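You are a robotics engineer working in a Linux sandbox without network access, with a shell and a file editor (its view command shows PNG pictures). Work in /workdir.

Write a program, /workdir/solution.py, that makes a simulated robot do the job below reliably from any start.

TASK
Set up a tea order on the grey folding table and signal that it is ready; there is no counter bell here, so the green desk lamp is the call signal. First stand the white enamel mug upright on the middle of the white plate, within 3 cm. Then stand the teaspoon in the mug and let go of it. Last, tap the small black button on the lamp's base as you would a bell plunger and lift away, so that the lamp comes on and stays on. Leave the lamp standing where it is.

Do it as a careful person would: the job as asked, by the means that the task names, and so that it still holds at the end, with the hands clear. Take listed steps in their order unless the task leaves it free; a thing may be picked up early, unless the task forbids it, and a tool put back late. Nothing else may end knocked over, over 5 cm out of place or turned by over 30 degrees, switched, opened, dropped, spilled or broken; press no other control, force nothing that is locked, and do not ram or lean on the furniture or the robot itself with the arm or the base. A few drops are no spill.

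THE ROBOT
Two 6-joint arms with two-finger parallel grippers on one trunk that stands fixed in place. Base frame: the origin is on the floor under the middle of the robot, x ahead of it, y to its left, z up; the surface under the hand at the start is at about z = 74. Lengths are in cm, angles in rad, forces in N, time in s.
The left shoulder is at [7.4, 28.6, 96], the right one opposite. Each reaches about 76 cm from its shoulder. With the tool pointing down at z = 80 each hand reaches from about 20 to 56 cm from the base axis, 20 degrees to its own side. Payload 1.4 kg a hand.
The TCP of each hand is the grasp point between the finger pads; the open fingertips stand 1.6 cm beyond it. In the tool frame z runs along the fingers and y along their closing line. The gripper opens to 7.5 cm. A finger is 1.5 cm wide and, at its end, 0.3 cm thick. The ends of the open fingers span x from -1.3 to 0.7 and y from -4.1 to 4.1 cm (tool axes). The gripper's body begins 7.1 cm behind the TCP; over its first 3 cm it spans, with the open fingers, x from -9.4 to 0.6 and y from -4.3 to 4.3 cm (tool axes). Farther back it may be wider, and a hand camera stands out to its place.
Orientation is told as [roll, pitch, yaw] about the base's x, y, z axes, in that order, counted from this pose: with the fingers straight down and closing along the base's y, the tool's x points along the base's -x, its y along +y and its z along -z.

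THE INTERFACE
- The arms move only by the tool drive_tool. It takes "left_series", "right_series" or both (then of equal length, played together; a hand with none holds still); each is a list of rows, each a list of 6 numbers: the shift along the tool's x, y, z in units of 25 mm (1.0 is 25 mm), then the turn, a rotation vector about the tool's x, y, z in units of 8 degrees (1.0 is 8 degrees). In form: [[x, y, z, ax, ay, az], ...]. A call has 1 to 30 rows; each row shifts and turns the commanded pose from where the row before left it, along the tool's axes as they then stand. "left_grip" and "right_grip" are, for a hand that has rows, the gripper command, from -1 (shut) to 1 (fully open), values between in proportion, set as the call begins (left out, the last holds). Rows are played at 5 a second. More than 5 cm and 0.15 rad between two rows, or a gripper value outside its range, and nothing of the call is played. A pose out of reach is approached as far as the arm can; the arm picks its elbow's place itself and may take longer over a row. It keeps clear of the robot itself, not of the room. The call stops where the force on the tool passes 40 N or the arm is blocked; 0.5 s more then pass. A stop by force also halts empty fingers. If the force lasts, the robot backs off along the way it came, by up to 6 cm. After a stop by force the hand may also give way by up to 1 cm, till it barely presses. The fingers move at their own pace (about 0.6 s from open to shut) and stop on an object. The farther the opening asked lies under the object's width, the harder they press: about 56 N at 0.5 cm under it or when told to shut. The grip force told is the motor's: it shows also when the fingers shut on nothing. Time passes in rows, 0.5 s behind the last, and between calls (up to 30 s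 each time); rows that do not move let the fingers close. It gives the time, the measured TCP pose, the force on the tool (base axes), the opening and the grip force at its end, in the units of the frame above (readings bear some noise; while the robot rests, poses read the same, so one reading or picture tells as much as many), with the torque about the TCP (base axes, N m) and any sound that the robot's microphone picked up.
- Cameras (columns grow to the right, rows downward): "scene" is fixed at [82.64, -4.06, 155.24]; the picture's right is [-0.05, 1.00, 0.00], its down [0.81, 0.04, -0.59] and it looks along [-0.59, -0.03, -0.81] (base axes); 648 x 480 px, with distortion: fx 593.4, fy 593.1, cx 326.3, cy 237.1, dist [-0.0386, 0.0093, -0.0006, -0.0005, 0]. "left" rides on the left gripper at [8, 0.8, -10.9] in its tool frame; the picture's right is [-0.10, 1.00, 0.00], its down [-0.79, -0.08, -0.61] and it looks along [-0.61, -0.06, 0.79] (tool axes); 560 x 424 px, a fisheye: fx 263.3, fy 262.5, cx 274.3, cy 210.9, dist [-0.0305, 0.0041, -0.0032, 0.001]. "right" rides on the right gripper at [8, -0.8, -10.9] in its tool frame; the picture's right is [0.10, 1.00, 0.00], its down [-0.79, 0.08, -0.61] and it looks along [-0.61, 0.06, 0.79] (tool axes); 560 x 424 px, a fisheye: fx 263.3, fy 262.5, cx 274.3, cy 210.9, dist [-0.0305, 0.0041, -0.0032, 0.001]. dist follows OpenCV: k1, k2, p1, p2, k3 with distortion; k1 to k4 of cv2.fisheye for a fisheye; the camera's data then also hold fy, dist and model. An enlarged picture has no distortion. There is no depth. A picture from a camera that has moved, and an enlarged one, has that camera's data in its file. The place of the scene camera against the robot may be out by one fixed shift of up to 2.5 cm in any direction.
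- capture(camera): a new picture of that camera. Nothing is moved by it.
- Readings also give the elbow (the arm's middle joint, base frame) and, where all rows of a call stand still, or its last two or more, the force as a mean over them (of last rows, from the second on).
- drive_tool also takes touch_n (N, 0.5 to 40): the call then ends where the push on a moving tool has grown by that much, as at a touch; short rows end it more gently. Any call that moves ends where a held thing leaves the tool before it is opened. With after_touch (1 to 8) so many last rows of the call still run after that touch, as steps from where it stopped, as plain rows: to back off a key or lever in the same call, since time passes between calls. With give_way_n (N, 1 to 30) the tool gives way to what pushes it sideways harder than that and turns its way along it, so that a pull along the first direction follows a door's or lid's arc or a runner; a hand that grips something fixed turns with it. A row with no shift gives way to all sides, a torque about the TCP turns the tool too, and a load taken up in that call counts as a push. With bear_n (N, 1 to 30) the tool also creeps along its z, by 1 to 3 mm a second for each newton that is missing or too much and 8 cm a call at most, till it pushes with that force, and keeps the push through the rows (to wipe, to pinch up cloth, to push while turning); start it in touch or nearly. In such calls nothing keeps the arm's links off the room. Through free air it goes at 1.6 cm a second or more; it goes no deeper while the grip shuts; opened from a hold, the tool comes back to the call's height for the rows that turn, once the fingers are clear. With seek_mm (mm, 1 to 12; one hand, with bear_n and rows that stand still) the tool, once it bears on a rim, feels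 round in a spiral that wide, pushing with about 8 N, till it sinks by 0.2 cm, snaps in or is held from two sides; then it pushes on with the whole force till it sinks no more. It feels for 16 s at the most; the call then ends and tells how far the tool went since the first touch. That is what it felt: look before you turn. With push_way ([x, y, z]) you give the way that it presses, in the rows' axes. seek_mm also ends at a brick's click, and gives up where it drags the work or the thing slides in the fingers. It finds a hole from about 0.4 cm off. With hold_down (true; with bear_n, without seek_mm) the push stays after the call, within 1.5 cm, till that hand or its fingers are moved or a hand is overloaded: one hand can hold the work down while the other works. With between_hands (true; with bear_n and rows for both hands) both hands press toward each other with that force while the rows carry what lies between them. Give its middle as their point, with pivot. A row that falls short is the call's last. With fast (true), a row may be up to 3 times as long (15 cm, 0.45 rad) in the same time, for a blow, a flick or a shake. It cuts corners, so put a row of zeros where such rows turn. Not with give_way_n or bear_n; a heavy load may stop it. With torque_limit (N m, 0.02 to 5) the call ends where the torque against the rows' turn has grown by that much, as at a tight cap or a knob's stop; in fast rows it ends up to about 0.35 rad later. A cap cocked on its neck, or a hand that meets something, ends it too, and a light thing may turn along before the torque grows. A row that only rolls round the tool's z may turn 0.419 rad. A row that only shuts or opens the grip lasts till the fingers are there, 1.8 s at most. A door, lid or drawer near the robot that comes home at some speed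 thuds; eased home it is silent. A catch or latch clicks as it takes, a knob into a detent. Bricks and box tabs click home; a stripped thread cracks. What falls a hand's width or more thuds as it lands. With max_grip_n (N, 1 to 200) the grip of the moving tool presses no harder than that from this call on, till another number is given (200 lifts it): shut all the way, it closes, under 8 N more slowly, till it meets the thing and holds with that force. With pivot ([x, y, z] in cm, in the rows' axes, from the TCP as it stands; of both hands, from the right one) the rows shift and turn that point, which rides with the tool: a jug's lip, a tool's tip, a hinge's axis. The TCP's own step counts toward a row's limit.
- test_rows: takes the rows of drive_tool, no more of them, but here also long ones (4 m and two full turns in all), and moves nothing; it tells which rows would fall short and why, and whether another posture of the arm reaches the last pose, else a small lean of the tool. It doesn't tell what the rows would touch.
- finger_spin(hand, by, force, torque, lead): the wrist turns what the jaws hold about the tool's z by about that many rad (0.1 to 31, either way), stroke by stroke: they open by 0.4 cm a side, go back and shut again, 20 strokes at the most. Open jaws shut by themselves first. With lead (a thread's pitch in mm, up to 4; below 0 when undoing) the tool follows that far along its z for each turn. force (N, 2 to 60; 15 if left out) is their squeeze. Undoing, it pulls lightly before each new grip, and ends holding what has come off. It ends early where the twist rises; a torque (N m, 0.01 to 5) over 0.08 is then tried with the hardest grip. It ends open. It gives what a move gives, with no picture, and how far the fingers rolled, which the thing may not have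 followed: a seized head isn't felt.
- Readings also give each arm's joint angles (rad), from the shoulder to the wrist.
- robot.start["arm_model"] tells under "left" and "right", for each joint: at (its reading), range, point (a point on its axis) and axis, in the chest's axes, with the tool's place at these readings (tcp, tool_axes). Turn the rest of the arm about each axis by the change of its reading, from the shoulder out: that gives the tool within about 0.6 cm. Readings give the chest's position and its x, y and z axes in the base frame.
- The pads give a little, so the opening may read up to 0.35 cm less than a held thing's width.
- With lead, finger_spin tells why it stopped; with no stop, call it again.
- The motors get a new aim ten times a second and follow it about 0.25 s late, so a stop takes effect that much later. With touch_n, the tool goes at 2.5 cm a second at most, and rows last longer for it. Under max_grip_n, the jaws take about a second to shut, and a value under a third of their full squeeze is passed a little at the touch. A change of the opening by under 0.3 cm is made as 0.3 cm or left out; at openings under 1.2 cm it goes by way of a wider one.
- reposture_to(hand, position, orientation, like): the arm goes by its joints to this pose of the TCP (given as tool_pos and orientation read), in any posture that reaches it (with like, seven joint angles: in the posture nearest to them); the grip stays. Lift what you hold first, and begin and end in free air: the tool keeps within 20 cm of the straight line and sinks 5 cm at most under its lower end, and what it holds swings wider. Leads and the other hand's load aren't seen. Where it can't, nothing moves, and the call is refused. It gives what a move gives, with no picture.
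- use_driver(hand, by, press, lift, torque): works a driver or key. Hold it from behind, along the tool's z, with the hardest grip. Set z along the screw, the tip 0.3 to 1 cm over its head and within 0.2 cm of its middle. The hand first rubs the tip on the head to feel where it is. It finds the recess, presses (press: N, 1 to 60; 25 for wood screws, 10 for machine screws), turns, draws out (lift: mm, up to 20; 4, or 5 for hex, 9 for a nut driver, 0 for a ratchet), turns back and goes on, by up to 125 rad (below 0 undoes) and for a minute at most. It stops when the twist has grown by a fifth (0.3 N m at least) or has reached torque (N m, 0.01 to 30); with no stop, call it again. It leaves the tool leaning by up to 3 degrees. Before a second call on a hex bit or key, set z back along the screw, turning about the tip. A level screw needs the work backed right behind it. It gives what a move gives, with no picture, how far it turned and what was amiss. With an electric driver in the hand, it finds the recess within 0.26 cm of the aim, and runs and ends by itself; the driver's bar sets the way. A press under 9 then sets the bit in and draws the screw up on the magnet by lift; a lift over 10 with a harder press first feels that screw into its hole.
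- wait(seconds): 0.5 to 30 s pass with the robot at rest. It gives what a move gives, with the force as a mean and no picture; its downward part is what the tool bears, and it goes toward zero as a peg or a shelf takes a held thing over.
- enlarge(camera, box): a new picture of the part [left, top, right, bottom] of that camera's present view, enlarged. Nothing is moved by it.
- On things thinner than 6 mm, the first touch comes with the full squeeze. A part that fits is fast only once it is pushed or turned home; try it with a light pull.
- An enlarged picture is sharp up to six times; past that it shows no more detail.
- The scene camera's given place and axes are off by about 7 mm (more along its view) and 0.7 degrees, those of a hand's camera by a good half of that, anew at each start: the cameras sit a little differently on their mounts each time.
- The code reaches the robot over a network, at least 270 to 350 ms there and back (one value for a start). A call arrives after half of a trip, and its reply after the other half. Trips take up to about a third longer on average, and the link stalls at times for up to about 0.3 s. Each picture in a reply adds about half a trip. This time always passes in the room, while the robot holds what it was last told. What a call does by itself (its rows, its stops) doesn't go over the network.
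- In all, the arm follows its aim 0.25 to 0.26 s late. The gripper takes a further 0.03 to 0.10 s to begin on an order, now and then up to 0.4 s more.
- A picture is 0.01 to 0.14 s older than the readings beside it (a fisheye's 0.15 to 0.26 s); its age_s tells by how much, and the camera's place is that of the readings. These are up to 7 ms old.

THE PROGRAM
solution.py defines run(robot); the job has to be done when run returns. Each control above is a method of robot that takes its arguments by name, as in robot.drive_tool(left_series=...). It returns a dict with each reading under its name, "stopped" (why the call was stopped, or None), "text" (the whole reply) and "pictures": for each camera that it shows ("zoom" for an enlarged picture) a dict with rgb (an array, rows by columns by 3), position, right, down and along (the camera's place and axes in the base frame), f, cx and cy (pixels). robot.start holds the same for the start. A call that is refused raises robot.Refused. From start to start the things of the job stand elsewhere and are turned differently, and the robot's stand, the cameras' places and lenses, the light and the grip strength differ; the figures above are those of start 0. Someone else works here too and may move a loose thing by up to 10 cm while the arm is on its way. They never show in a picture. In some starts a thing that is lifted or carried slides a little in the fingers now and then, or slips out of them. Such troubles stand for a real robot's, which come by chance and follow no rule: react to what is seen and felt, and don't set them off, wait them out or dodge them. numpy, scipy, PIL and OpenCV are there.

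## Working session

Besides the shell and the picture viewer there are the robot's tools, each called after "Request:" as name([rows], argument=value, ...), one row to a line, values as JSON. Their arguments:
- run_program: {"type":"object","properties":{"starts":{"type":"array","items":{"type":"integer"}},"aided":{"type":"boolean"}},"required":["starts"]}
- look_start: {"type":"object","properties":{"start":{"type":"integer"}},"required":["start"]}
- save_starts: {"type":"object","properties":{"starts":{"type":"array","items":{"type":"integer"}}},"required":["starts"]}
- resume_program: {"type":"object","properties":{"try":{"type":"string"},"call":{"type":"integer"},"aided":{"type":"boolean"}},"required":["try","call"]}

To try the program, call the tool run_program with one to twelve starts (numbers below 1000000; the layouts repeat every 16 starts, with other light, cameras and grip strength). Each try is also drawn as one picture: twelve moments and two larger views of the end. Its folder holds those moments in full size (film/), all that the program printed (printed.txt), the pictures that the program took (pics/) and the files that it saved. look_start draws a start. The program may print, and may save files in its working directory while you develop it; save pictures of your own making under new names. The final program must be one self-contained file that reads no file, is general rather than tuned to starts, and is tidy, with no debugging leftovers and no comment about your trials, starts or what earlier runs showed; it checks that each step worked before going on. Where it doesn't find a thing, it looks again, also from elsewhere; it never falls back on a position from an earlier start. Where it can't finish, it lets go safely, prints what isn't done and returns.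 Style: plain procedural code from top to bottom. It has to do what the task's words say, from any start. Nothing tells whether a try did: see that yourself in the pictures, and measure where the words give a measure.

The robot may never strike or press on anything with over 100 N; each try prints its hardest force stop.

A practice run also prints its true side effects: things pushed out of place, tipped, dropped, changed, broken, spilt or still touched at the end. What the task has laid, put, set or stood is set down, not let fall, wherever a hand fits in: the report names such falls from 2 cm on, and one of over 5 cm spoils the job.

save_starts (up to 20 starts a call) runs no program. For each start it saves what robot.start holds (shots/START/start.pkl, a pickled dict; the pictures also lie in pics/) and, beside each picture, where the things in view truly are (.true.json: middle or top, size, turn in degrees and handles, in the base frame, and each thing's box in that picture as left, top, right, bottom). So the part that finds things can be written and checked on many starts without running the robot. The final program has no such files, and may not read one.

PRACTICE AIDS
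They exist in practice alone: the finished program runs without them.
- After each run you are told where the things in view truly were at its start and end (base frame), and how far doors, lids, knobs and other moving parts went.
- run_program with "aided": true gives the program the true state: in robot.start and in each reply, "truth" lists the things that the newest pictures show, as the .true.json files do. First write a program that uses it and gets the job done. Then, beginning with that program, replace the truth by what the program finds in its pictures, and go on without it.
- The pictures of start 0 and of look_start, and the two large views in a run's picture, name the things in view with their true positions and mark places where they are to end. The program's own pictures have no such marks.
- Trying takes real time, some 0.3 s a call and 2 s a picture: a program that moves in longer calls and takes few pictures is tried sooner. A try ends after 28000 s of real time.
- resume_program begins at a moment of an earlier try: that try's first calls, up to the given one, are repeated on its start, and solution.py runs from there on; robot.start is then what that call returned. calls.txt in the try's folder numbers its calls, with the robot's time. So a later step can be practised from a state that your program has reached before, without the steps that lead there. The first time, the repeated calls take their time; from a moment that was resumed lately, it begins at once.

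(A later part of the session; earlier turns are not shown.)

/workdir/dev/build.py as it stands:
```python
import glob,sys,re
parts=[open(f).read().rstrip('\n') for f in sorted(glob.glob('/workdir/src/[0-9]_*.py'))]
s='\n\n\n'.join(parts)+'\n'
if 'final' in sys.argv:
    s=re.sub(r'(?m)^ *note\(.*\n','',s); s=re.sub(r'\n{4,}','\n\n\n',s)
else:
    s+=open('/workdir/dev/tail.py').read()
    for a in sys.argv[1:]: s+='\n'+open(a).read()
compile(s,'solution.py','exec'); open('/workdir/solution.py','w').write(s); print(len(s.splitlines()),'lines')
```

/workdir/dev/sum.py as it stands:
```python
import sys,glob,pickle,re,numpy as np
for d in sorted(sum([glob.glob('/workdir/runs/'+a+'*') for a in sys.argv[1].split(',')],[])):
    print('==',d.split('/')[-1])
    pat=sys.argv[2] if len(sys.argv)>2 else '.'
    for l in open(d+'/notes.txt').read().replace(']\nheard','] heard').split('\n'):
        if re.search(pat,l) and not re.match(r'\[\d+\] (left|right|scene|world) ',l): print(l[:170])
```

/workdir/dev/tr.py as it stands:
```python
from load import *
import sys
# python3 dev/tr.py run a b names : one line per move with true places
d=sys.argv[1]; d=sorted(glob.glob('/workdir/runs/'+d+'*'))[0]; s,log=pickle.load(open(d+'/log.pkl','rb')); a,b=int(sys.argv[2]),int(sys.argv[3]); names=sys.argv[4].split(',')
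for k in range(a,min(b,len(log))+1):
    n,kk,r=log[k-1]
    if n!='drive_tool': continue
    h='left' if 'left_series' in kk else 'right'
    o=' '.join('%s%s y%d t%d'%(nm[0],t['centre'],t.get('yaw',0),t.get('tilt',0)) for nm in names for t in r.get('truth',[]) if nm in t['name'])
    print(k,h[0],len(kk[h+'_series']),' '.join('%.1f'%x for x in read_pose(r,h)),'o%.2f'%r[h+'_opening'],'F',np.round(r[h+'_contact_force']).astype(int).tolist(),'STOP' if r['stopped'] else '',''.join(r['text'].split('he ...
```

```bash
cd /workdir && python3 dev/sum.py 040_start1313 'near spoon|slide|STOP|gripped|short|held|down|grip' | sed -n 3,70p; python3 dev/tr.py 040_start1313 160 200 plate,teaspoon | cut -c1-170 | head -34
```

```text
[78] set down 1.15 [32.76, 6.4, 74.6] [32.44, 5.33, 75.9]
[88] spoon grip right 10.0 [28.28, 16.72, 75.54, 163.59, 5.0, -7.0] 1.8
[99] spoon grip right 4.05 [29.4, 17.68, 75.54, 165.68, -0.0, -7.0] 3.0
[103] near spoon [32.61, 16.26, 75.0, -22.16] [-0.03, -0.79, 0.3, -7.84] [0.19]
[175] spoon grip right 3.87 [29.92, 17.82, 75.52, 166.18, -5.0, -7.0] 3.0
[179] near spoon [31.82, 16.77, 74.7, -15.5] [-1.48, -0.41, 0.0, -1.68] [0.18]
[189] gripped 1.29 [28.46, 17.51, 75.52, 164.5, -5.0, -7.0] [28.73, 17.98, 75.77, 164.93, -5.38, -8.27] 0.17
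[204] down [31.89, 6.55, 86.11, 130.0, 64.68, 0.0] [32.0, 6.62, 86.05, 129.96, 64.79, -0.58]
161 r 6 31.6 4.5 93.9 63.7 8.3 2.2 o0.00 F [3, 5, 1]   p[32.6 5.2 75.0] y-151 t0 t[32.7 16.3 75.0] y-18 t80
163 r 11 31.2 5.6 95.1 7.6 9.1 0.8 o0.00 F [0, 0, 0]   p[32.6 5.2 75.0] y-151 t0 t[32.7 16.3 75.0] y-18 t80
165 l 2 28.1 40.1 98.6 -1.2 9.1 1.9 o0.00 F [-1, 0, -1]   p[32.6 5.2 75.0] y-151 t0 t[32.7 16.3 75.0] y-18 t80
166 r 9 31.8 14.4 85.6 53.7 19.8 0.5 o0.00 F [0, -1, 1]   p[32.6 5.2 75.0] y-151 t0 t[32.7 16.3 75.0] y-18 t80
168 r 4 31.1 14.8 84.3 40.6 18.4 1.4 o0.00 F [-6, -11, 0]   p[32.6 5.2 75.0] y-151 t0 t[32.7 16.3 75.0] y-18 t80
170 r 10 37.8 13.7 83.3 -9.6 28.6 -0.2 o0.00 F [-4, -6, 0]   p[32.6 5.2 75.0] y-151 t0 t[32.7 16.3 75.0] y-18 t80
172 r 16 41.0 9.6 83.3 79.8 29.7 1.1 o0.00 F [-3, -3, 0]   p[32.6 5.2 75.0] y-151 t0 t[32.7 16.3 75.0] y-18 t80
174 r 4 41.9 9.7 83.7 95.2 30.3 1.3 o0.00 F [-9, -8, -1]   p[32.6 5.2 75.0] y-151 t0 t[32.7 16.3 75.0] y-18 t80
176 l 2 28.3 40.1 98.7 -1.6 9.4 1.8 o0.00 F [-1, -1, -2]   p[32.6 5.2 75.0] y-151 t0 t[32.7 16.3 75.0] y-18 t80
177 r 20 30.3 16.9 79.1 164.3 -3.0 -6.0 o0.00 F [2, 4, 0]   p[32.6 5.2 75.0] y-151 t0 t[32.7 16.3 75.0] y-18 t80
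178 r 4 30.3 16.9 79.1 164.4 -3.0 -6.1 o2.99 F [2, 4, 0]   p[32.6 5.2 75.0] y-151 t0 t[32.7 16.3 75.0] y-18 t80
180 r 2 28.7 16.6 77.1 164.2 -3.7 -5.7 o2.99 F [3, 5, 0]   p[32.6 5.2 75.0] y-151 t0 t[32.7 16.3 75.0] y-18 t80
181 r 2 28.8 16.8 77.6 163.1 -3.6 -6.1 o2.99 F [3, 5, -2]   p[32.6 5.2 75.0] y-151 t0 t[32.7 16.3 75.0] y-18 t80
182 r 3 28.9 17.3 77.3 163.2 -3.7 -7.6 o2.99 F [3, 6, 0]   p[32.6 5.2 75.0] y-151 t0 t[32.7 16.3 75.0] y-18 t80
183 r 3 28.9 16.9 76.7 163.2 -4.0 -7.0 o2.99 F [-1, -2, 1]   p[32.6 5.2 75.0] y-151 t0 t[32.7 16.3 75.0] y-18 t80
184 r 2 28.8 16.6 76.3 163.2 -3.9 -5.9 o2.99 F [-2, -6, 1]   p[32.6 5.2 75.0] y-151 t0 t[32.7 16.3 75.0] y-18 t80
185 r 1 28.8 16.7 76.0 163.2 -3.8 -5.8 o2.99 F [-2, -7, 2]   p[32.6 5.2 75.0] y-151 t0 t[32.7 16.3 75.0] y-18 t80
186 r 1 28.8 16.8 76.0 163.2 -3.9 -6.1 o3.03 F [1, 4, 4]   p[32.6 5.2 75.0] y-151 t0 t[32.7 16.3 75.0] y-18 t80
187 r 1 28.8 16.8 76.0 163.3 -4.0 -6.3 o3.03 F [3, 8, 4]   p[32.6 5.2 75.0] y-151 t0 t[32.7 16.3 75.0] y-18 t80
188 r 1 28.9 16.7 76.0 163.2 -4.0 -6.3 o3.03 F [2, 5, 6]   p[32.6 5.2 75.0] y-151 t0 t[32.7 16.3 75.0] y-18 t80
189 r 4 29.1 17.3 75.8 163.7 -4.1 -7.6 o0.17 F [0, -1, 3]   p[31.9 3.5 75.0] y-150 t0 t[32.8 16.5 75.1] y-25 t78
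190 r 8 28.8 18.4 78.3 163.6 -3.2 -4.9 o0.14 F [1, 0, -2]   p[31.9 3.5 75.0] y-150 t0 t[32.6 17.5 77.3] y-26 t81
191 r 20 31.6 7.5 97.6 129.0 66.0 -0.2 o0.14 F [-8, -2, -1]   p[31.9 3.5 75.0] y-150 t0 t[31.6 7.3 93.1] y-68 t95
192 l 15 19.1 7.3 107.4 -6.3 36.4 0.7 o0.00 F [1, 4, -2]   p[31.9 3.5 75.0] y-150 t0 t[31.7 7.3 93.1] y-68 t95
194 r 2 32.0 7.6 96.7 128.8 66.0 1.1 o0.14 F [-7, -2, 0]   p[31.9 3.5 75.0] y-150 t0 t[32.0 7.2 92.1] y-71 t97
198 r 2 32.2 6.2 96.7 129.0 66.2 1.4 o0.14 F [8, 2, 0]   p[31.9 3.5 75.0] y-150 t0 t[32.3 5.8 92.1] y-71 t97
```

```bash
cd /workdir && python3 dev/build.py final && python3 dev/lint.py; cp solution.py solution_final_v3.py; grep -n "note(\|truth\|open(\|pickle" solution.py | head
```

```text
1629 lines
undefined set()
```

Request:
run_program(starts=[2000,2001,2002,2003,2004,2005,2006,2007,2008,2009,2010,2011])

```text
start 2000: the program ran to its end; ended at 299 s after 159 calls; force stops 0; side effects: none; picture: runs/041_start2000/film.png
truly, at the start (base frame, cm): enamel mug middle [54.6, -20.8, 78.0], turned -90.0 degrees; side plate middle [34.6, -20.0, 75.0], turned -73.0 degrees; teaspoon middle [23.9, 15.1, 74.7], turned -93.0 degrees; lamp button middle [54.2, 12.3, 76.6], slid to -0.0 (shut 0.0, open 0.3); lamp gooseneck middle [60.7, 8.2, 96.7], turned to -0.0 degrees (shut -70.0, open 70.0); lamp neck middle [59.5, 13.7, 91.3], turned to 0.2 degrees (shut -35.0, open 30.0); lamp shade middle [62.7, 1.4, 97.9], turned to 0.0 degrees (shut -50.0, open 40.0); desk lamp middle [59.2, 10.3, 80.8], turned -90.0 degrees
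truly, at the end (base frame, cm): enamel mug middle [34.8, -20.7, 78.6], turned -78.0 degrees; side plate middle [34.6, -20.0, 75.0], turned -73.0 degrees; teaspoon middle [35.6, -21.8, 80.9], turned 145.0 degrees; lamp button middle [54.2, 12.3, 76.6], slid to -0.0 (shut 0.0, open 0.3); lamp neck middle [59.5, 13.7, 91.3], turned to 0.3 degrees (shut -35.0, open 30.0); packet of labels middle [60.8, 23.6, 74.6], turned -90.0 degrees
truly, parts that move: lamp button slides from 0 (shut) to 3 (open) mm: -0 at the start, -0 to -0 on the way, -0 at the end; lamp gooseneck turns from -70 (shut) to 70 (open) degrees: -0 at the start, -0 to -0 on the way, -0 at the end; lamp neck turns from -35 (shut) to 30 (open) degrees: 0.2 at the start, 0.2 to 0.3 on the way, 0.3 at the end; lamp shade turns from -50 (shut) to 40 (open) degrees: 0 at the start, 0 to 0.1 on the way, 0.1 at the end; locking tongue turns from 0 (shut) to 60 (open) degrees: -6 at the start, -6 to -6 on the way, -6 at the end; locking tab turns from 0 (shut) to 90 (open) degrees: -0 at the start, -0 to -0 on the way, -0 at the end
Done: mug on the plate
Trying the teaspoon again: the teaspoon is no longer where it was
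Done: teaspoon in the mug
Done: lamp on

start 2001: the program ran to its end; ended at 240 s after 139 calls; force stops 0; side effects: none; picture: runs/041_start2001/film.png
truly, at the start (base frame, cm): enamel mug middle [56.9, -7.5, 78.0], turned -90.0 degrees; side plate middle [32.6, 5.2, 75.0], turned -151.0 degrees; teaspoon middle [32.4, 24.4, 74.7], turned 2.0 degrees; lamp button middle [54.2, 22.3, 76.6], slid to -0.0 (shut 0.0, open 0.3); lamp gooseneck middle [60.7, 18.2, 96.7], turned to -0.0 degrees (shut -70.0, open 70.0); lamp neck middle [59.5, 23.7, 91.3], turned to 0.2 degrees (shut -35.0, open 30.0); lamp shade middle [62.7, 11.4, 97.9], turned to 0.0 degrees (shut -50.0, open 40.0); desk lamp middle [59.2, 20.3, 80.8], turned -90.0 degrees; packet of labels middle [60.8, 33.6, 74.6], turned -90.0 degrees
truly, at the end (base frame, cm): enamel mug middle [32.8, 4.5, 78.6], turned -80.0 degrees; side plate middle [32.6, 5.2, 75.0], turned -151.0 degrees; teaspoon middle [32.0, 4.0, 80.5], turned 62.0 degrees; lamp button middle [54.2, 22.3, 76.6], slid to -0.0 (shut 0.0, open 0.3); lamp neck middle [59.4, 23.7, 91.3], turned to 0.3 degrees (shut -35.0, open 30.0); lamp gooseneck middle [60.7, 18.2, 96.7], turned to -0.0 degrees (shut -70.0, open 70.0); packet of labels middle [60.8, 33.6, 74.6], turned -90.0 degrees; desk lamp middle [59.2, 20.3, 80.8], turned -90.0 degrees; lamp shade middle [62.6, 11.4, 97.8], turned to 0.1 degrees (shut -50.0, open 40.0)
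truly, parts that move: lamp button slides from 0 (shut) to 3 (open) mm: -0 at the start, -0 to -0 on the way, -0 at the end; lamp gooseneck turns from -70 (shut) to 70 (open) degrees: -0 at the start, -0 to -0 on the way, -0 at the end; lamp neck turns from -35 (shut) to 30 (open) degrees: 0.2 at the start, 0.2 to 0.3 on the way, 0.3 at the end; lamp shade turns from -50 (shut) to 40 (open) degrees: 0 at the start, 0 to 0.1 on the way, 0.1 at the end; locking tongue turns from 0 (shut) to 60 (open) degrees: -6 at the start, -6 to -6 on the way, -6 at the end; locking tab turns from 0 (shut) to 90 (open) degrees: -0 at the start, -0 to -0 on the way, -0 at the end
Done: mug on the plate
Done: teaspoon in the mug
Done: lamp on

start 2002: the program ran to its end; ended at 291 s after 161 calls; force stops 0; side effects: none; picture: runs/041_start2002/film.png
truly, at the start (base frame, cm): enamel mug middle [50.8, -11.9, 78.0], turned -90.0 degrees; side plate middle [31.9, -2.9, 75.0], turned -170.0 degrees; teaspoon middle [30.8, 26.8, 74.7], turned 140.0 degrees; lamp button middle [49.2, 17.3, 76.6], slid to -0.0 (shut 0.0, open 0.3); lamp neck middle [54.5, 18.7, 91.3], turned to 0.2 degrees (shut -35.0, open 30.0); lamp gooseneck middle [55.7, 13.2, 96.7], turned to -0.0 degrees (shut -70.0, open 70.0); lamp shade middle [57.7, 6.4, 97.9], turned to 0.0 degrees (shut -50.0, open 40.0); desk lamp middle [54.2, 15.3, 80.8], turned -90.0 degrees; packet of labels middle [55.8, 28.6, 74.6], turned -90.0 degrees; pencil eraser middle [62.5, 28.1, 74.8], turned -98.0 degrees
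truly, at the end (base frame, cm): enamel mug middle [32.5, -3.3, 78.6], turned -78.0 degrees; side plate middle [31.9, -2.9, 75.0], turned -170.0 degrees; teaspoon middle [33.1, -3.1, 80.3], turned 157.0 degrees; lamp button middle [49.2, 17.3, 76.6], slid to -0.0 (shut 0.0, open 0.3); lamp neck middle [54.5, 18.7, 91.3], turned to 0.3 degrees (shut -35.0, open 30.0); lamp gooseneck middle [55.7, 13.2, 96.7], turned to -0.0 degrees (shut -70.0, open 70.0); packet of labels middle [55.8, 28.6, 74.6], turned -90.0 degrees; desk lamp middle [54.2, 15.3, 80.8], turned -90.0 degrees; pencil eraser middle [62.5, 28.1, 74.8], turned -98.0 degrees; lamp shade middle [57.7, 6.4, 97.8], turned to 0.1 degrees (shut -50.0, open 40.0)
truly, parts that move: lamp button slides from 0 (shut) to 3 (open) mm: -0 at the start, -0 to -0 on the way, -0 at the end; lamp neck turns from -35 (shut) to 30 (open) degrees: 0.2 at the start, 0.2 to 0.3 on the way, 0.3 at the end; lamp gooseneck turns from -70 (shut) to 70 (open) degrees: -0 at the start, -0 to -0 on the way, -0 at the end; lamp shade turns from -50 (shut) to 40 (open) degrees: 0 at the start, 0 to 0.1 on the way, 0.1 at the end; locking tongue turns from 0 (shut) to 60 (open) degrees: -6 at the start, -6 to -6 on the way, -6 at the end; locking tab turns from 0 (shut) to 90 (open) degrees: -0 at the start, -0 to -0 on the way, -0 at the end
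Done: mug on the plate
Trying the teaspoon again: the teaspoon did not come along: stopped in row 7 (left hand): the held thing left the tool; the commanded pose is now the measured one
Done: teaspoon in the mug
Done: lamp on

start 2003: the program ran to its end; ended at 318 s after 182 calls; force stops 0; side effects: none; picture: runs/041_start2003/film.png
truly, at the start (base frame, cm): enamel mug middle [64.5, -9.0, 78.0], turned -90.0 degrees; side plate middle [44.8, -12.8, 75.0], turned -88.0 degrees; teaspoon middle [36.1, 5.5, 74.7], turned 46.0 degrees; lamp button middle [54.2, 17.3, 76.6], slid to -0.0 (shut 0.0, open 0.3); lamp gooseneck middle [60.7, 13.2, 96.7], turned to -0.0 degrees (shut -70.0, open 70.0); lamp neck middle [59.5, 18.7, 91.3], turned to 0.2 degrees (shut -35.0, open 30.0); lamp shade middle [62.7, 6.4, 97.9], turned to 0.0 degrees (shut -50.0, open 40.0); desk lamp middle [59.2, 15.3, 80.8], turned -90.0 degrees
truly, at the end (base frame, cm): enamel mug middle [45.1, -13.5, 78.6], turned -93.0 degrees; side plate middle [44.8, -12.8, 75.0], turned -88.0 degrees; teaspoon middle [47.0, -14.4, 81.2], turned 118.0 degrees; lamp button middle [54.2, 17.3, 76.6], slid to -0.0 (shut 0.0, open 0.3); lamp neck middle [59.5, 18.7, 91.3], turned to 0.3 degrees (shut -35.0, open 30.0); packet of labels middle [60.8, 28.6, 74.6], turned -90.0 degrees; lamp gooseneck middle [60.7, 13.2, 96.7], turned to -0.0 degrees (shut -70.0, open 70.0)
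truly, parts that move: lamp button slides from 0 (shut) to 3 (open) mm: -0 at the start, -0 to -0 on the way, -0 at the end; lamp gooseneck turns from -70 (shut) to 70 (open) degrees: -0 at the start, -0 to -0 on the way, -0 at the end; lamp neck turns from -35 (shut) to 30 (open) degrees: 0.2 at the start, 0.2 to 0.3 on the way, 0.3 at the end; lamp shade turns from -50 (shut) to 40 (open) degrees: 0 at the start, 0 to 0.1 on the way, 0.1 at the end
Done: mug on the plate
Done: teaspoon in the mug
Done: lamp on

start 2004: the program ran to its end; ended at 236 s after 140 calls; force stops 0; side effects: none; picture: runs/041_start2004/film.png
truly, at the start (base frame, cm): enamel mug middle [63.0, -24.6, 78.0], turned -90.0 degrees; side plate middle [35.7, -10.0, 75.0], turned 104.0 degrees; teaspoon middle [45.7, 19.8, 74.7], turned -110.0 degrees; lamp button middle [59.2, 17.3, 76.6], slid to -0.0 (shut 0.0, open 0.3); lamp gooseneck middle [65.7, 13.2, 96.7], turned to -0.0 degrees (shut -70.0, open 70.0); lamp neck middle [64.5, 18.7, 91.3], turned to 0.2 degrees (shut -35.0, open 30.0); lamp shade middle [67.7, 6.4, 97.9], turned to 0.0 degrees (shut -50.0, open 40.0)
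truly, at the end (base frame, cm): enamel mug middle [36.2, -10.5, 78.6], turned -84.0 degrees; side plate middle [35.7, -10.0, 75.0], turned 104.0 degrees; teaspoon middle [38.6, -8.6, 80.9], turned -158.0 degrees; lamp button middle [59.2, 17.3, 76.6], slid to -0.0 (shut 0.0, open 0.3); lamp neck middle [64.5, 18.7, 91.3], turned to 0.3 degrees (shut -35.0, open 30.0); lamp gooseneck middle [65.7, 13.2, 96.7], turned to -0.0 degrees (shut -70.0, open 70.0); packet of labels middle [65.8, 28.6, 74.6], turned -90.0 degrees
truly, parts that move: lamp button slides from 0 (shut) to 3 (open) mm: -0 at the start, -0 to -0 on the way, -0 at the end; lamp gooseneck turns from -70 (shut) to 70 (open) degrees: -0 at the start, -0 to -0 on the way, -0 at the end; lamp neck turns from -35 (shut) to 30 (open) degrees: 0.2 at the start, 0.2 to 0.3 on the way, 0.3 at the end; lamp shade turns from -50 (shut) to 40 (open) degrees: 0 at the start, 0 to 0.1 on the way, 0.1 at the end; locking tongue turns from 0 (shut) to 60 (open) degrees: -6 at the start, -6 to -6 on the way, -6 at the end; locking tab turns from 0 (shut) to 90 (open) degrees: -0 at the start, -0 to -0 on the way, -0 at the end
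Done: mug on the plate
Done: teaspoon in the mug
Done: lamp on

start 2005: the program ran to its end; ended at 241 s after 134 calls; force stops 0; side effects: none; picture: runs/041_start2005/film.png
truly, at the start (base frame, cm): enamel mug middle [60.8, -21.6, 78.0], turned -90.0 degrees; side plate middle [43.5, -15.4, 75.0], turned -98.0 degrees; teaspoon middle [30.7, 25.4, 74.7], turned 55.0 degrees; lamp button middle [54.2, 17.3, 76.6], slid to -0.0 (shut 0.0, open 0.3); lamp gooseneck middle [60.7, 13.2, 96.7], turned to -0.0 degrees (shut -70.0, open 70.0); lamp neck middle [59.5, 18.7, 91.3], turned to 0.2 degrees (shut -35.0, open 30.0); lamp shade middle [62.7, 6.4, 97.9], turned to 0.0 degrees (shut -50.0, open 40.0); desk lamp middle [59.2, 15.3, 80.8], turned -90.0 degrees; packet of labels middle [60.8, 28.6, 74.6], turned -90.0 degrees
truly, at the end (base frame, cm): enamel mug middle [43.7, -16.0, 78.6], turned -83.0 degrees; side plate middle [43.5, -15.4, 75.0], turned -98.0 degrees; teaspoon middle [43.5, -16.2, 80.3], turned 58.0 degrees; lamp button middle [54.2, 17.3, 76.6], slid to -0.0 (shut 0.0, open 0.3); lamp neck middle [59.4, 18.7, 91.3], turned to 0.3 degrees (shut -35.0, open 30.0); packet of labels middle [60.8, 28.6, 74.6], turned -90.0 degrees; lamp gooseneck middle [60.7, 13.2, 96.7], turned to -0.0 degrees (shut -70.0, open 70.0); desk lamp middle [59.2, 15.3, 80.8], turned -90.0 degrees
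truly, parts that move: lamp button slides from 0 (shut) to 3 (open) mm: -0 at the start, -0 to -0 on the way, -0 at the end; lamp gooseneck turns from -70 (shut) to 70 (open) degrees: -0 at the start, -0 to -0 on the way, -0 at the end; lamp neck turns from -35 (shut) to 30 (open) degrees: 0.2 at the start, 0.2 to 0.3 on the way, 0.3 at the end; lamp shade turns from -50 (shut) to 40 (open) degrees: 0 at the start, 0 to 0.1 on the way, 0.1 at the end; locking tongue turns from 0 (shut) to 60 (open) degrees: -6 at the start, -6 to -6 on the way, -6 at the end; locking tab turns from 0 (shut) to 90 (open) degrees: -0 at the start, -0 to -0 on the way, -0 at the end
Done: mug on the plate
Done: teaspoon in the mug
Done: lamp on

start 2006: the program ran to its end; ended at 246 s after 139 calls; force stops 0; side effects: none; picture: runs/041_start2006/film.png
truly, at the start (base frame, cm): enamel mug middle [61.3, -6.4, 78.0], turned -90.0 degrees; side plate middle [35.9, -16.4, 75.0], turned 106.0 degrees; teaspoon middle [30.2, 21.9, 74.7], turned -119.0 degrees; lamp button middle [54.2, 12.3, 76.6], slid to -0.0 (shut 0.0, open 0.3); lamp neck middle [59.5, 13.7, 91.3], turned to 0.2 degrees (shut -35.0, open 30.0); lamp gooseneck middle [60.7, 8.2, 96.7], turned to -0.0 degrees (shut -70.0, open 70.0); lamp shade middle [62.7, 1.4, 97.9], turned to 0.0 degrees (shut -50.0, open 40.0); desk lamp middle [59.2, 10.3, 80.8], turned -90.0 degrees; packet of labels middle [60.8, 23.6, 74.6], turned -90.0 degrees
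truly, at the end (base frame, cm): enamel mug middle [36.4, -16.7, 78.6], turned -99.0 degrees; side plate middle [35.9, -16.4, 75.0], turned 106.0 degrees; teaspoon middle [38.6, -16.2, 80.5], turned 170.0 degrees; lamp button middle [54.2, 12.3, 76.6], slid to -0.0 (shut 0.0, open 0.3); lamp neck middle [59.5, 13.7, 91.3], turned to 0.3 degrees (shut -35.0, open 30.0); packet of labels middle [60.8, 23.6, 74.6], turned -90.0 degrees
truly, parts that move: lamp button slides from 0 (shut) to 3 (open) mm: -0 at the start, -0 to -0 on the way, -0 at the end; lamp neck turns from -35 (shut) to 30 (open) degrees: 0.2 at the start, 0.2 to 0.3 on the way, 0.3 at the end; lamp gooseneck turns from -70 (shut) to 70 (open) degrees: -0 at the start, -0 to -0 on the way, -0 at the end; lamp shade turns from -50 (shut) to 40 (open) degrees: 0 at the start, 0 to 0.1 on the way, 0.1 at the end
Done: mug on the plate
Done: teaspoon in the mug
Done: lamp on

start 2007: the program ran to its end; ended at 237 s after 144 calls; force stops 0; side effects: none; picture: runs/041_start2007/film.png
truly, at the start (base frame, cm): enamel mug middle [54.8, -18.8, 78.0], turned -90.0 degrees; side plate middle [34.8, -8.0, 75.0], turned 63.0 degrees; teaspoon middle [39.8, 20.3, 74.7], turned -158.0 degrees; lamp button middle [54.2, 22.3, 76.6], slid to -0.0 (shut 0.0, open 0.3); lamp gooseneck middle [60.7, 18.2, 96.7], turned to -0.0 degrees (shut -70.0, open 70.0); lamp shade middle [62.7, 11.4, 97.9], turned to 0.0 degrees (shut -50.0, open 40.0); lamp neck middle [59.5, 23.7, 91.3], turned to 0.2 degrees (shut -35.0, open 30.0); desk lamp middle [59.2, 20.3, 80.8], turned -90.0 degrees
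truly, at the end (base frame, cm): enamel mug middle [35.2, -8.5, 78.6], turned -78.0 degrees; side plate middle [34.8, -8.0, 75.0], turned 63.0 degrees; teaspoon middle [35.8, -8.8, 80.4], turned 145.0 degrees; lamp button middle [54.1, 22.3, 76.6], slid to -0.0 (shut 0.0, open 0.3); lamp neck middle [59.4, 23.7, 91.3], turned to 0.3 degrees (shut -35.0, open 30.0); lamp gooseneck middle [60.6, 18.2, 96.7], turned to -0.0 degrees (shut -70.0, open 70.0); packet of labels middle [60.8, 33.6, 74.6], turned -90.0 degrees; desk lamp middle [59.1, 20.3, 80.8], turned -90.0 degrees; lamp shade middle [62.6, 11.4, 97.8], turned to 0.1 degrees (shut -50.0, open 40.0)
truly, parts that move: lamp button slides from 0 (shut) to 3 (open) mm: -0 at the start, -0 to -0 on the way, -0 at the end; lamp gooseneck turns from -70 (shut) to 70 (open) degrees: -0 at the start, -0 to -0 on the way, -0 at the end; lamp shade turns from -50 (shut) to 40 (open) degrees: 0 at the start, 0 to 0.1 on the way, 0.1 at the end; lamp neck turns from -35 (shut) to 30 (open) degrees: 0.2 at the start, 0.2 to 0.3 on the way, 0.3 at the end; locking tongue turns from 0 (shut) to 60 (open) degrees: -6 at the start, -6 to -6 on the way, -6 at the end; locking tab turns from 0 (shut) to 90 (open) degrees: -0 at the start, -0 to -0 on the way, -0 at the end
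Done: mug on the plate
Done: teaspoon in the mug
Done: lamp on

start 2008: the program ran to its end; ended at 283 s after 158 calls; force stops 0; side effects: none; picture: runs/041_start2008/film.png
truly, at the start (base frame, cm): enamel mug middle [55.9, -15.7, 78.0], turned -90.0 degrees; side plate middle [36.6, -3.0, 75.0], turned 97.0 degrees; teaspoon middle [31.3, 25.5, 74.7], turned 30.0 degrees; lamp button middle [54.2, 17.3, 76.6], slid to -0.0 (shut 0.0, open 0.3); lamp gooseneck middle [60.7, 13.2, 96.7], turned to -0.0 degrees (shut -70.0, open 70.0); lamp neck middle [59.5, 18.7, 91.3], turned to 0.2 degrees (shut -35.0, open 30.0); lamp shade middle [62.7, 6.4, 97.9], turned to 0.0 degrees (shut -50.0, open 40.0); desk lamp middle [59.2, 15.3, 80.8], turned -90.0 degrees; packet of labels middle [60.8, 28.6, 74.6], turned -90.0 degrees
truly, at the end (base frame, cm): enamel mug middle [37.0, -3.8, 78.6], turned -80.0 degrees; side plate middle [36.6, -3.0, 75.0], turned 97.0 degrees; teaspoon middle [35.6, -0.7, 80.5], turned -68.0 degrees; lamp button middle [54.2, 17.3, 76.6], slid to -0.0 (shut 0.0, open 0.3); lamp neck middle [59.5, 18.7, 91.3], turned to 0.3 degrees (shut -35.0, open 30.0); packet of labels middle [60.8, 28.6, 74.6], turned -90.0 degrees; lamp gooseneck middle [60.7, 13.2, 96.7], turned to -0.0 degrees (shut -70.0, open 70.0)
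truly, parts that move: lamp button slides from 0 (shut) to 3 (open) mm: -0 at the start, -0 to -0 on the way, -0 at the end; lamp gooseneck turns from -70 (shut) to 70 (open) degrees: -0 at the start, -0 to -0 on the way, -0 at the end; lamp neck turns from -35 (shut) to 30 (open) degrees: 0.2 at the start, 0.2 to 0.3 on the way, 0.3 at the end; lamp shade turns from -50 (shut) to 40 (open) degrees: 0 at the start, 0 to 0.1 on the way, 0.1 at the end; locking tongue turns from 0 (shut) to 60 (open) degrees: -6 at the start, -6 to -6 on the way, -6 at the end; locking tab turns from 0 (shut) to 90 (open) degrees: -0 at the start, -0 to -0 on the way, -0 at the end
Done: mug on the plate
Trying the teaspoon again: the teaspoon is no longer where it was
Done: teaspoon in the mug
Done: lamp on

start 2009: the program ran to its end; ended at 246 s after 136 calls; force stops 0; side effects: none; picture: runs/041_start2009/film.png
truly, at the start (base frame, cm): enamel mug middle [58.1, -15.7, 78.0], turned -90.0 degrees; side plate middle [39.7, -11.1, 75.0], turned 96.0 degrees; teaspoon middle [41.9, 15.6, 74.7], turned -72.0 degrees; lamp button middle [59.2, 17.3, 76.6], slid to -0.0 (shut 0.0, open 0.3); lamp gooseneck middle [65.7, 13.2, 96.7], turned to -0.0 degrees (shut -70.0, open 70.0); lamp neck middle [64.5, 18.7, 91.3], turned to 0.2 degrees (shut -35.0, open 30.0); lamp shade middle [67.7, 6.4, 97.9], turned to 0.0 degrees (shut -50.0, open 40.0)
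truly, at the end (base frame, cm): enamel mug middle [40.0, -11.6, 78.6], turned -83.0 degrees; side plate middle [39.7, -11.1, 75.0], turned 96.0 degrees; teaspoon middle [42.8, -8.9, 81.3], turned -173.0 degrees; lamp button middle [59.2, 17.3, 76.6], slid to -0.0 (shut 0.0, open 0.3); lamp neck middle [64.4, 18.7, 91.3], turned to 0.3 degrees (shut -35.0, open 30.0)
truly, parts that move: lamp button slides from 0 (shut) to 3 (open) mm: -0 at the start, -0 to -0 on the way, -0 at the end; lamp gooseneck turns from -70 (shut) to 70 (open) degrees: -0 at the start, -0 to -0 on the way, -0 at the end; lamp neck turns from -35 (shut) to 30 (open) degrees: 0.2 at the start, 0.2 to 0.3 on the way, 0.3 at the end; lamp shade turns from -50 (shut) to 40 (open) degrees: 0 at the start, 0 to 0.1 on the way, 0.1 at the end; locking tongue turns from 0 (shut) to 60 (open) degrees: -6 at the start, -6 to -6 on the way, -6 at the end
Done: mug on the plate
Done: teaspoon in the mug
Done: lamp on

start 2010: the program ran to its end; ended at 251 s after 145 calls; force stops 0; side effects: none; picture: runs/041_start2010/film.png
truly, at the start (base frame, cm): enamel mug middle [57.5, -23.3, 78.0], turned -90.0 degrees; side plate middle [33.3, -12.5, 75.0], turned 116.0 degrees; teaspoon middle [41.3, 16.4, 74.7], turned -93.0 degrees; lamp button middle [54.2, 12.3, 76.6], slid to -0.0 (shut 0.0, open 0.3); lamp gooseneck middle [60.7, 8.2, 96.7], turned to -0.0 degrees (shut -70.0, open 70.0); lamp neck middle [59.5, 13.7, 91.3], turned to 0.2 degrees (shut -35.0, open 30.0); lamp shade middle [62.7, 1.4, 97.9], turned to 0.0 degrees (shut -50.0, open 40.0); desk lamp middle [59.2, 10.3, 80.8], turned -90.0 degrees
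truly, at the end (base frame, cm): enamel mug middle [34.1, -13.2, 78.6], turned -76.0 degrees; side plate middle [33.3, -12.5, 75.0], turned 116.0 degrees; teaspoon middle [35.8, -12.4, 80.6], turned -177.0 degrees; lamp button middle [54.2, 12.3, 76.6], slid to -0.0 (shut 0.0, open 0.3); lamp neck middle [59.4, 13.7, 91.3], turned to 0.3 degrees (shut -35.0, open 30.0); packet of labels middle [60.8, 23.6, 74.6], turned -90.0 degrees
truly, parts that move: lamp button slides from 0 (shut) to 3 (open) mm: -0 at the start, -0 to -0 on the way, -0 at the end; lamp gooseneck turns from -70 (shut) to 70 (open) degrees: -0 at the start, -0 to -0 on the way, -0 at the end; lamp neck turns from -35 (shut) to 30 (open) degrees: 0.2 at the start, 0.2 to 0.3 on the way, 0.3 at the end; lamp shade turns from -50 (shut) to 40 (open) degrees: 0 at the start, 0 to 0.1 on the way, 0.1 at the end; locking tongue turns from 0 (shut) to 60 (open) degrees: -6 at the start, -6 to -6 on the way, -6 at the end; locking tab turns from 0 (shut) to 90 (open) degrees: -0 at the start, -0 to -0 on the way, -0 at the end
Done: mug on the plate
Done: teaspoon in the mug
Done: lamp on

start 2011: the program ran to its end; ended at 228 s after 134 calls; force stops 0; side effects: none; picture: runs/041_start2011/film.png
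truly, at the start (base frame, cm): enamel mug middle [59.3, -17.6, 78.0], turned -90.0 degrees; side plate middle [40.2, -6.5, 75.0], turned 111.0 degrees; teaspoon middle [41.8, 15.5, 74.7], turned -7.0 degrees; lamp button middle [54.2, 22.3, 76.6], slid to -0.0 (shut 0.0, open 0.3); lamp gooseneck middle [60.7, 18.2, 96.7], turned to -0.0 degrees (shut -70.0, open 70.0); lamp neck middle [59.5, 23.7, 91.3], turned to 0.2 degrees (shut -35.0, open 30.0); lamp shade middle [62.7, 11.4, 97.9], turned to 0.0 degrees (shut -50.0, open 40.0); desk lamp middle [59.2, 20.3, 80.8], turned -90.0 degrees; packet of labels middle [60.8, 33.6, 74.6], turned -90.0 degrees
truly, at the end (base frame, cm): enamel mug middle [40.5, -7.3, 78.6], turned -83.0 degrees; side plate middle [40.2, -6.5, 75.0], turned 112.0 degrees; teaspoon middle [39.2, -3.6, 80.8], turned -60.0 degrees; lamp button middle [54.2, 22.3, 76.6], slid to -0.0 (shut 0.0, open 0.3); lamp neck middle [59.4, 23.7, 91.3], turned to 0.3 degrees (shut -35.0, open 30.0); lamp gooseneck middle [60.7, 18.2, 96.7], turned to -0.0 degrees (shut -70.0, open 70.0); packet of labels middle [60.8, 33.6, 74.6], turned -90.0 degrees; desk lamp middle [59.2, 20.3, 80.8], turned -90.0 degrees; lamp shade middle [62.6, 11.4, 97.8], turned to 0.1 degrees (shut -50.0, open 40.0)
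truly, parts that move: lamp button slides from 0 (shut) to 3 (open) mm: -0 at the start, -0 to -0 on the way, -0 at the end; lamp gooseneck turns from -70 (shut) to 70 (open) degrees: -0 at the start, -0 to -0 on the way, -0 at the end; lamp neck turns from -35 (shut) to 30 (open) degrees: 0.2 at the start, 0.2 to 0.3 on the way, 0.3 at the end; lamp shade turns from -50 (shut) to 40 (open) degrees: 0 at the start, 0 to 0.1 on the way, 0.1 at the end; locking tongue turns from 0 (shut) to 60 (open) degrees: -6 at the start, -6 to -6 on the way, -6 at the end; locking tab turns from 0 (shut) to 90 (open) degrees: -0 at the start, -0 to -0 on the way, -0 at the end
Done: mug on the plate
Done: teaspoon in the mug
Done: lamp on
```

```bash
cd /workdir && cat dev/ends.py; python3 dev/ends.py 041
```

```text
import sys, glob
from PIL import Image, ImageDraw
runs = sorted(sum((glob.glob('runs/%s_start*' % r) for r in sys.argv[1:]), []))
W, H = 380, 280
cols = 4
sheet = Image.new('RGB', (W * cols, H * ((len(runs) + cols - 1) // cols)))
for i, r in enumerate(runs):
    im = Image.open(sorted(glob.glob(r + '/film/*'))[-1]).convert('RGB').crop((130, 60, 590, 400)).resize((W, H), Image.LANCZOS)
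    ImageDraw.Draw(im).text((4, 4), r.split('/')[-1], fill=(255, 255, 0))
    sheet.paste(im, (W * (i % cols), H * (i // cols)))
sheet.save('pics/ends.png')
```

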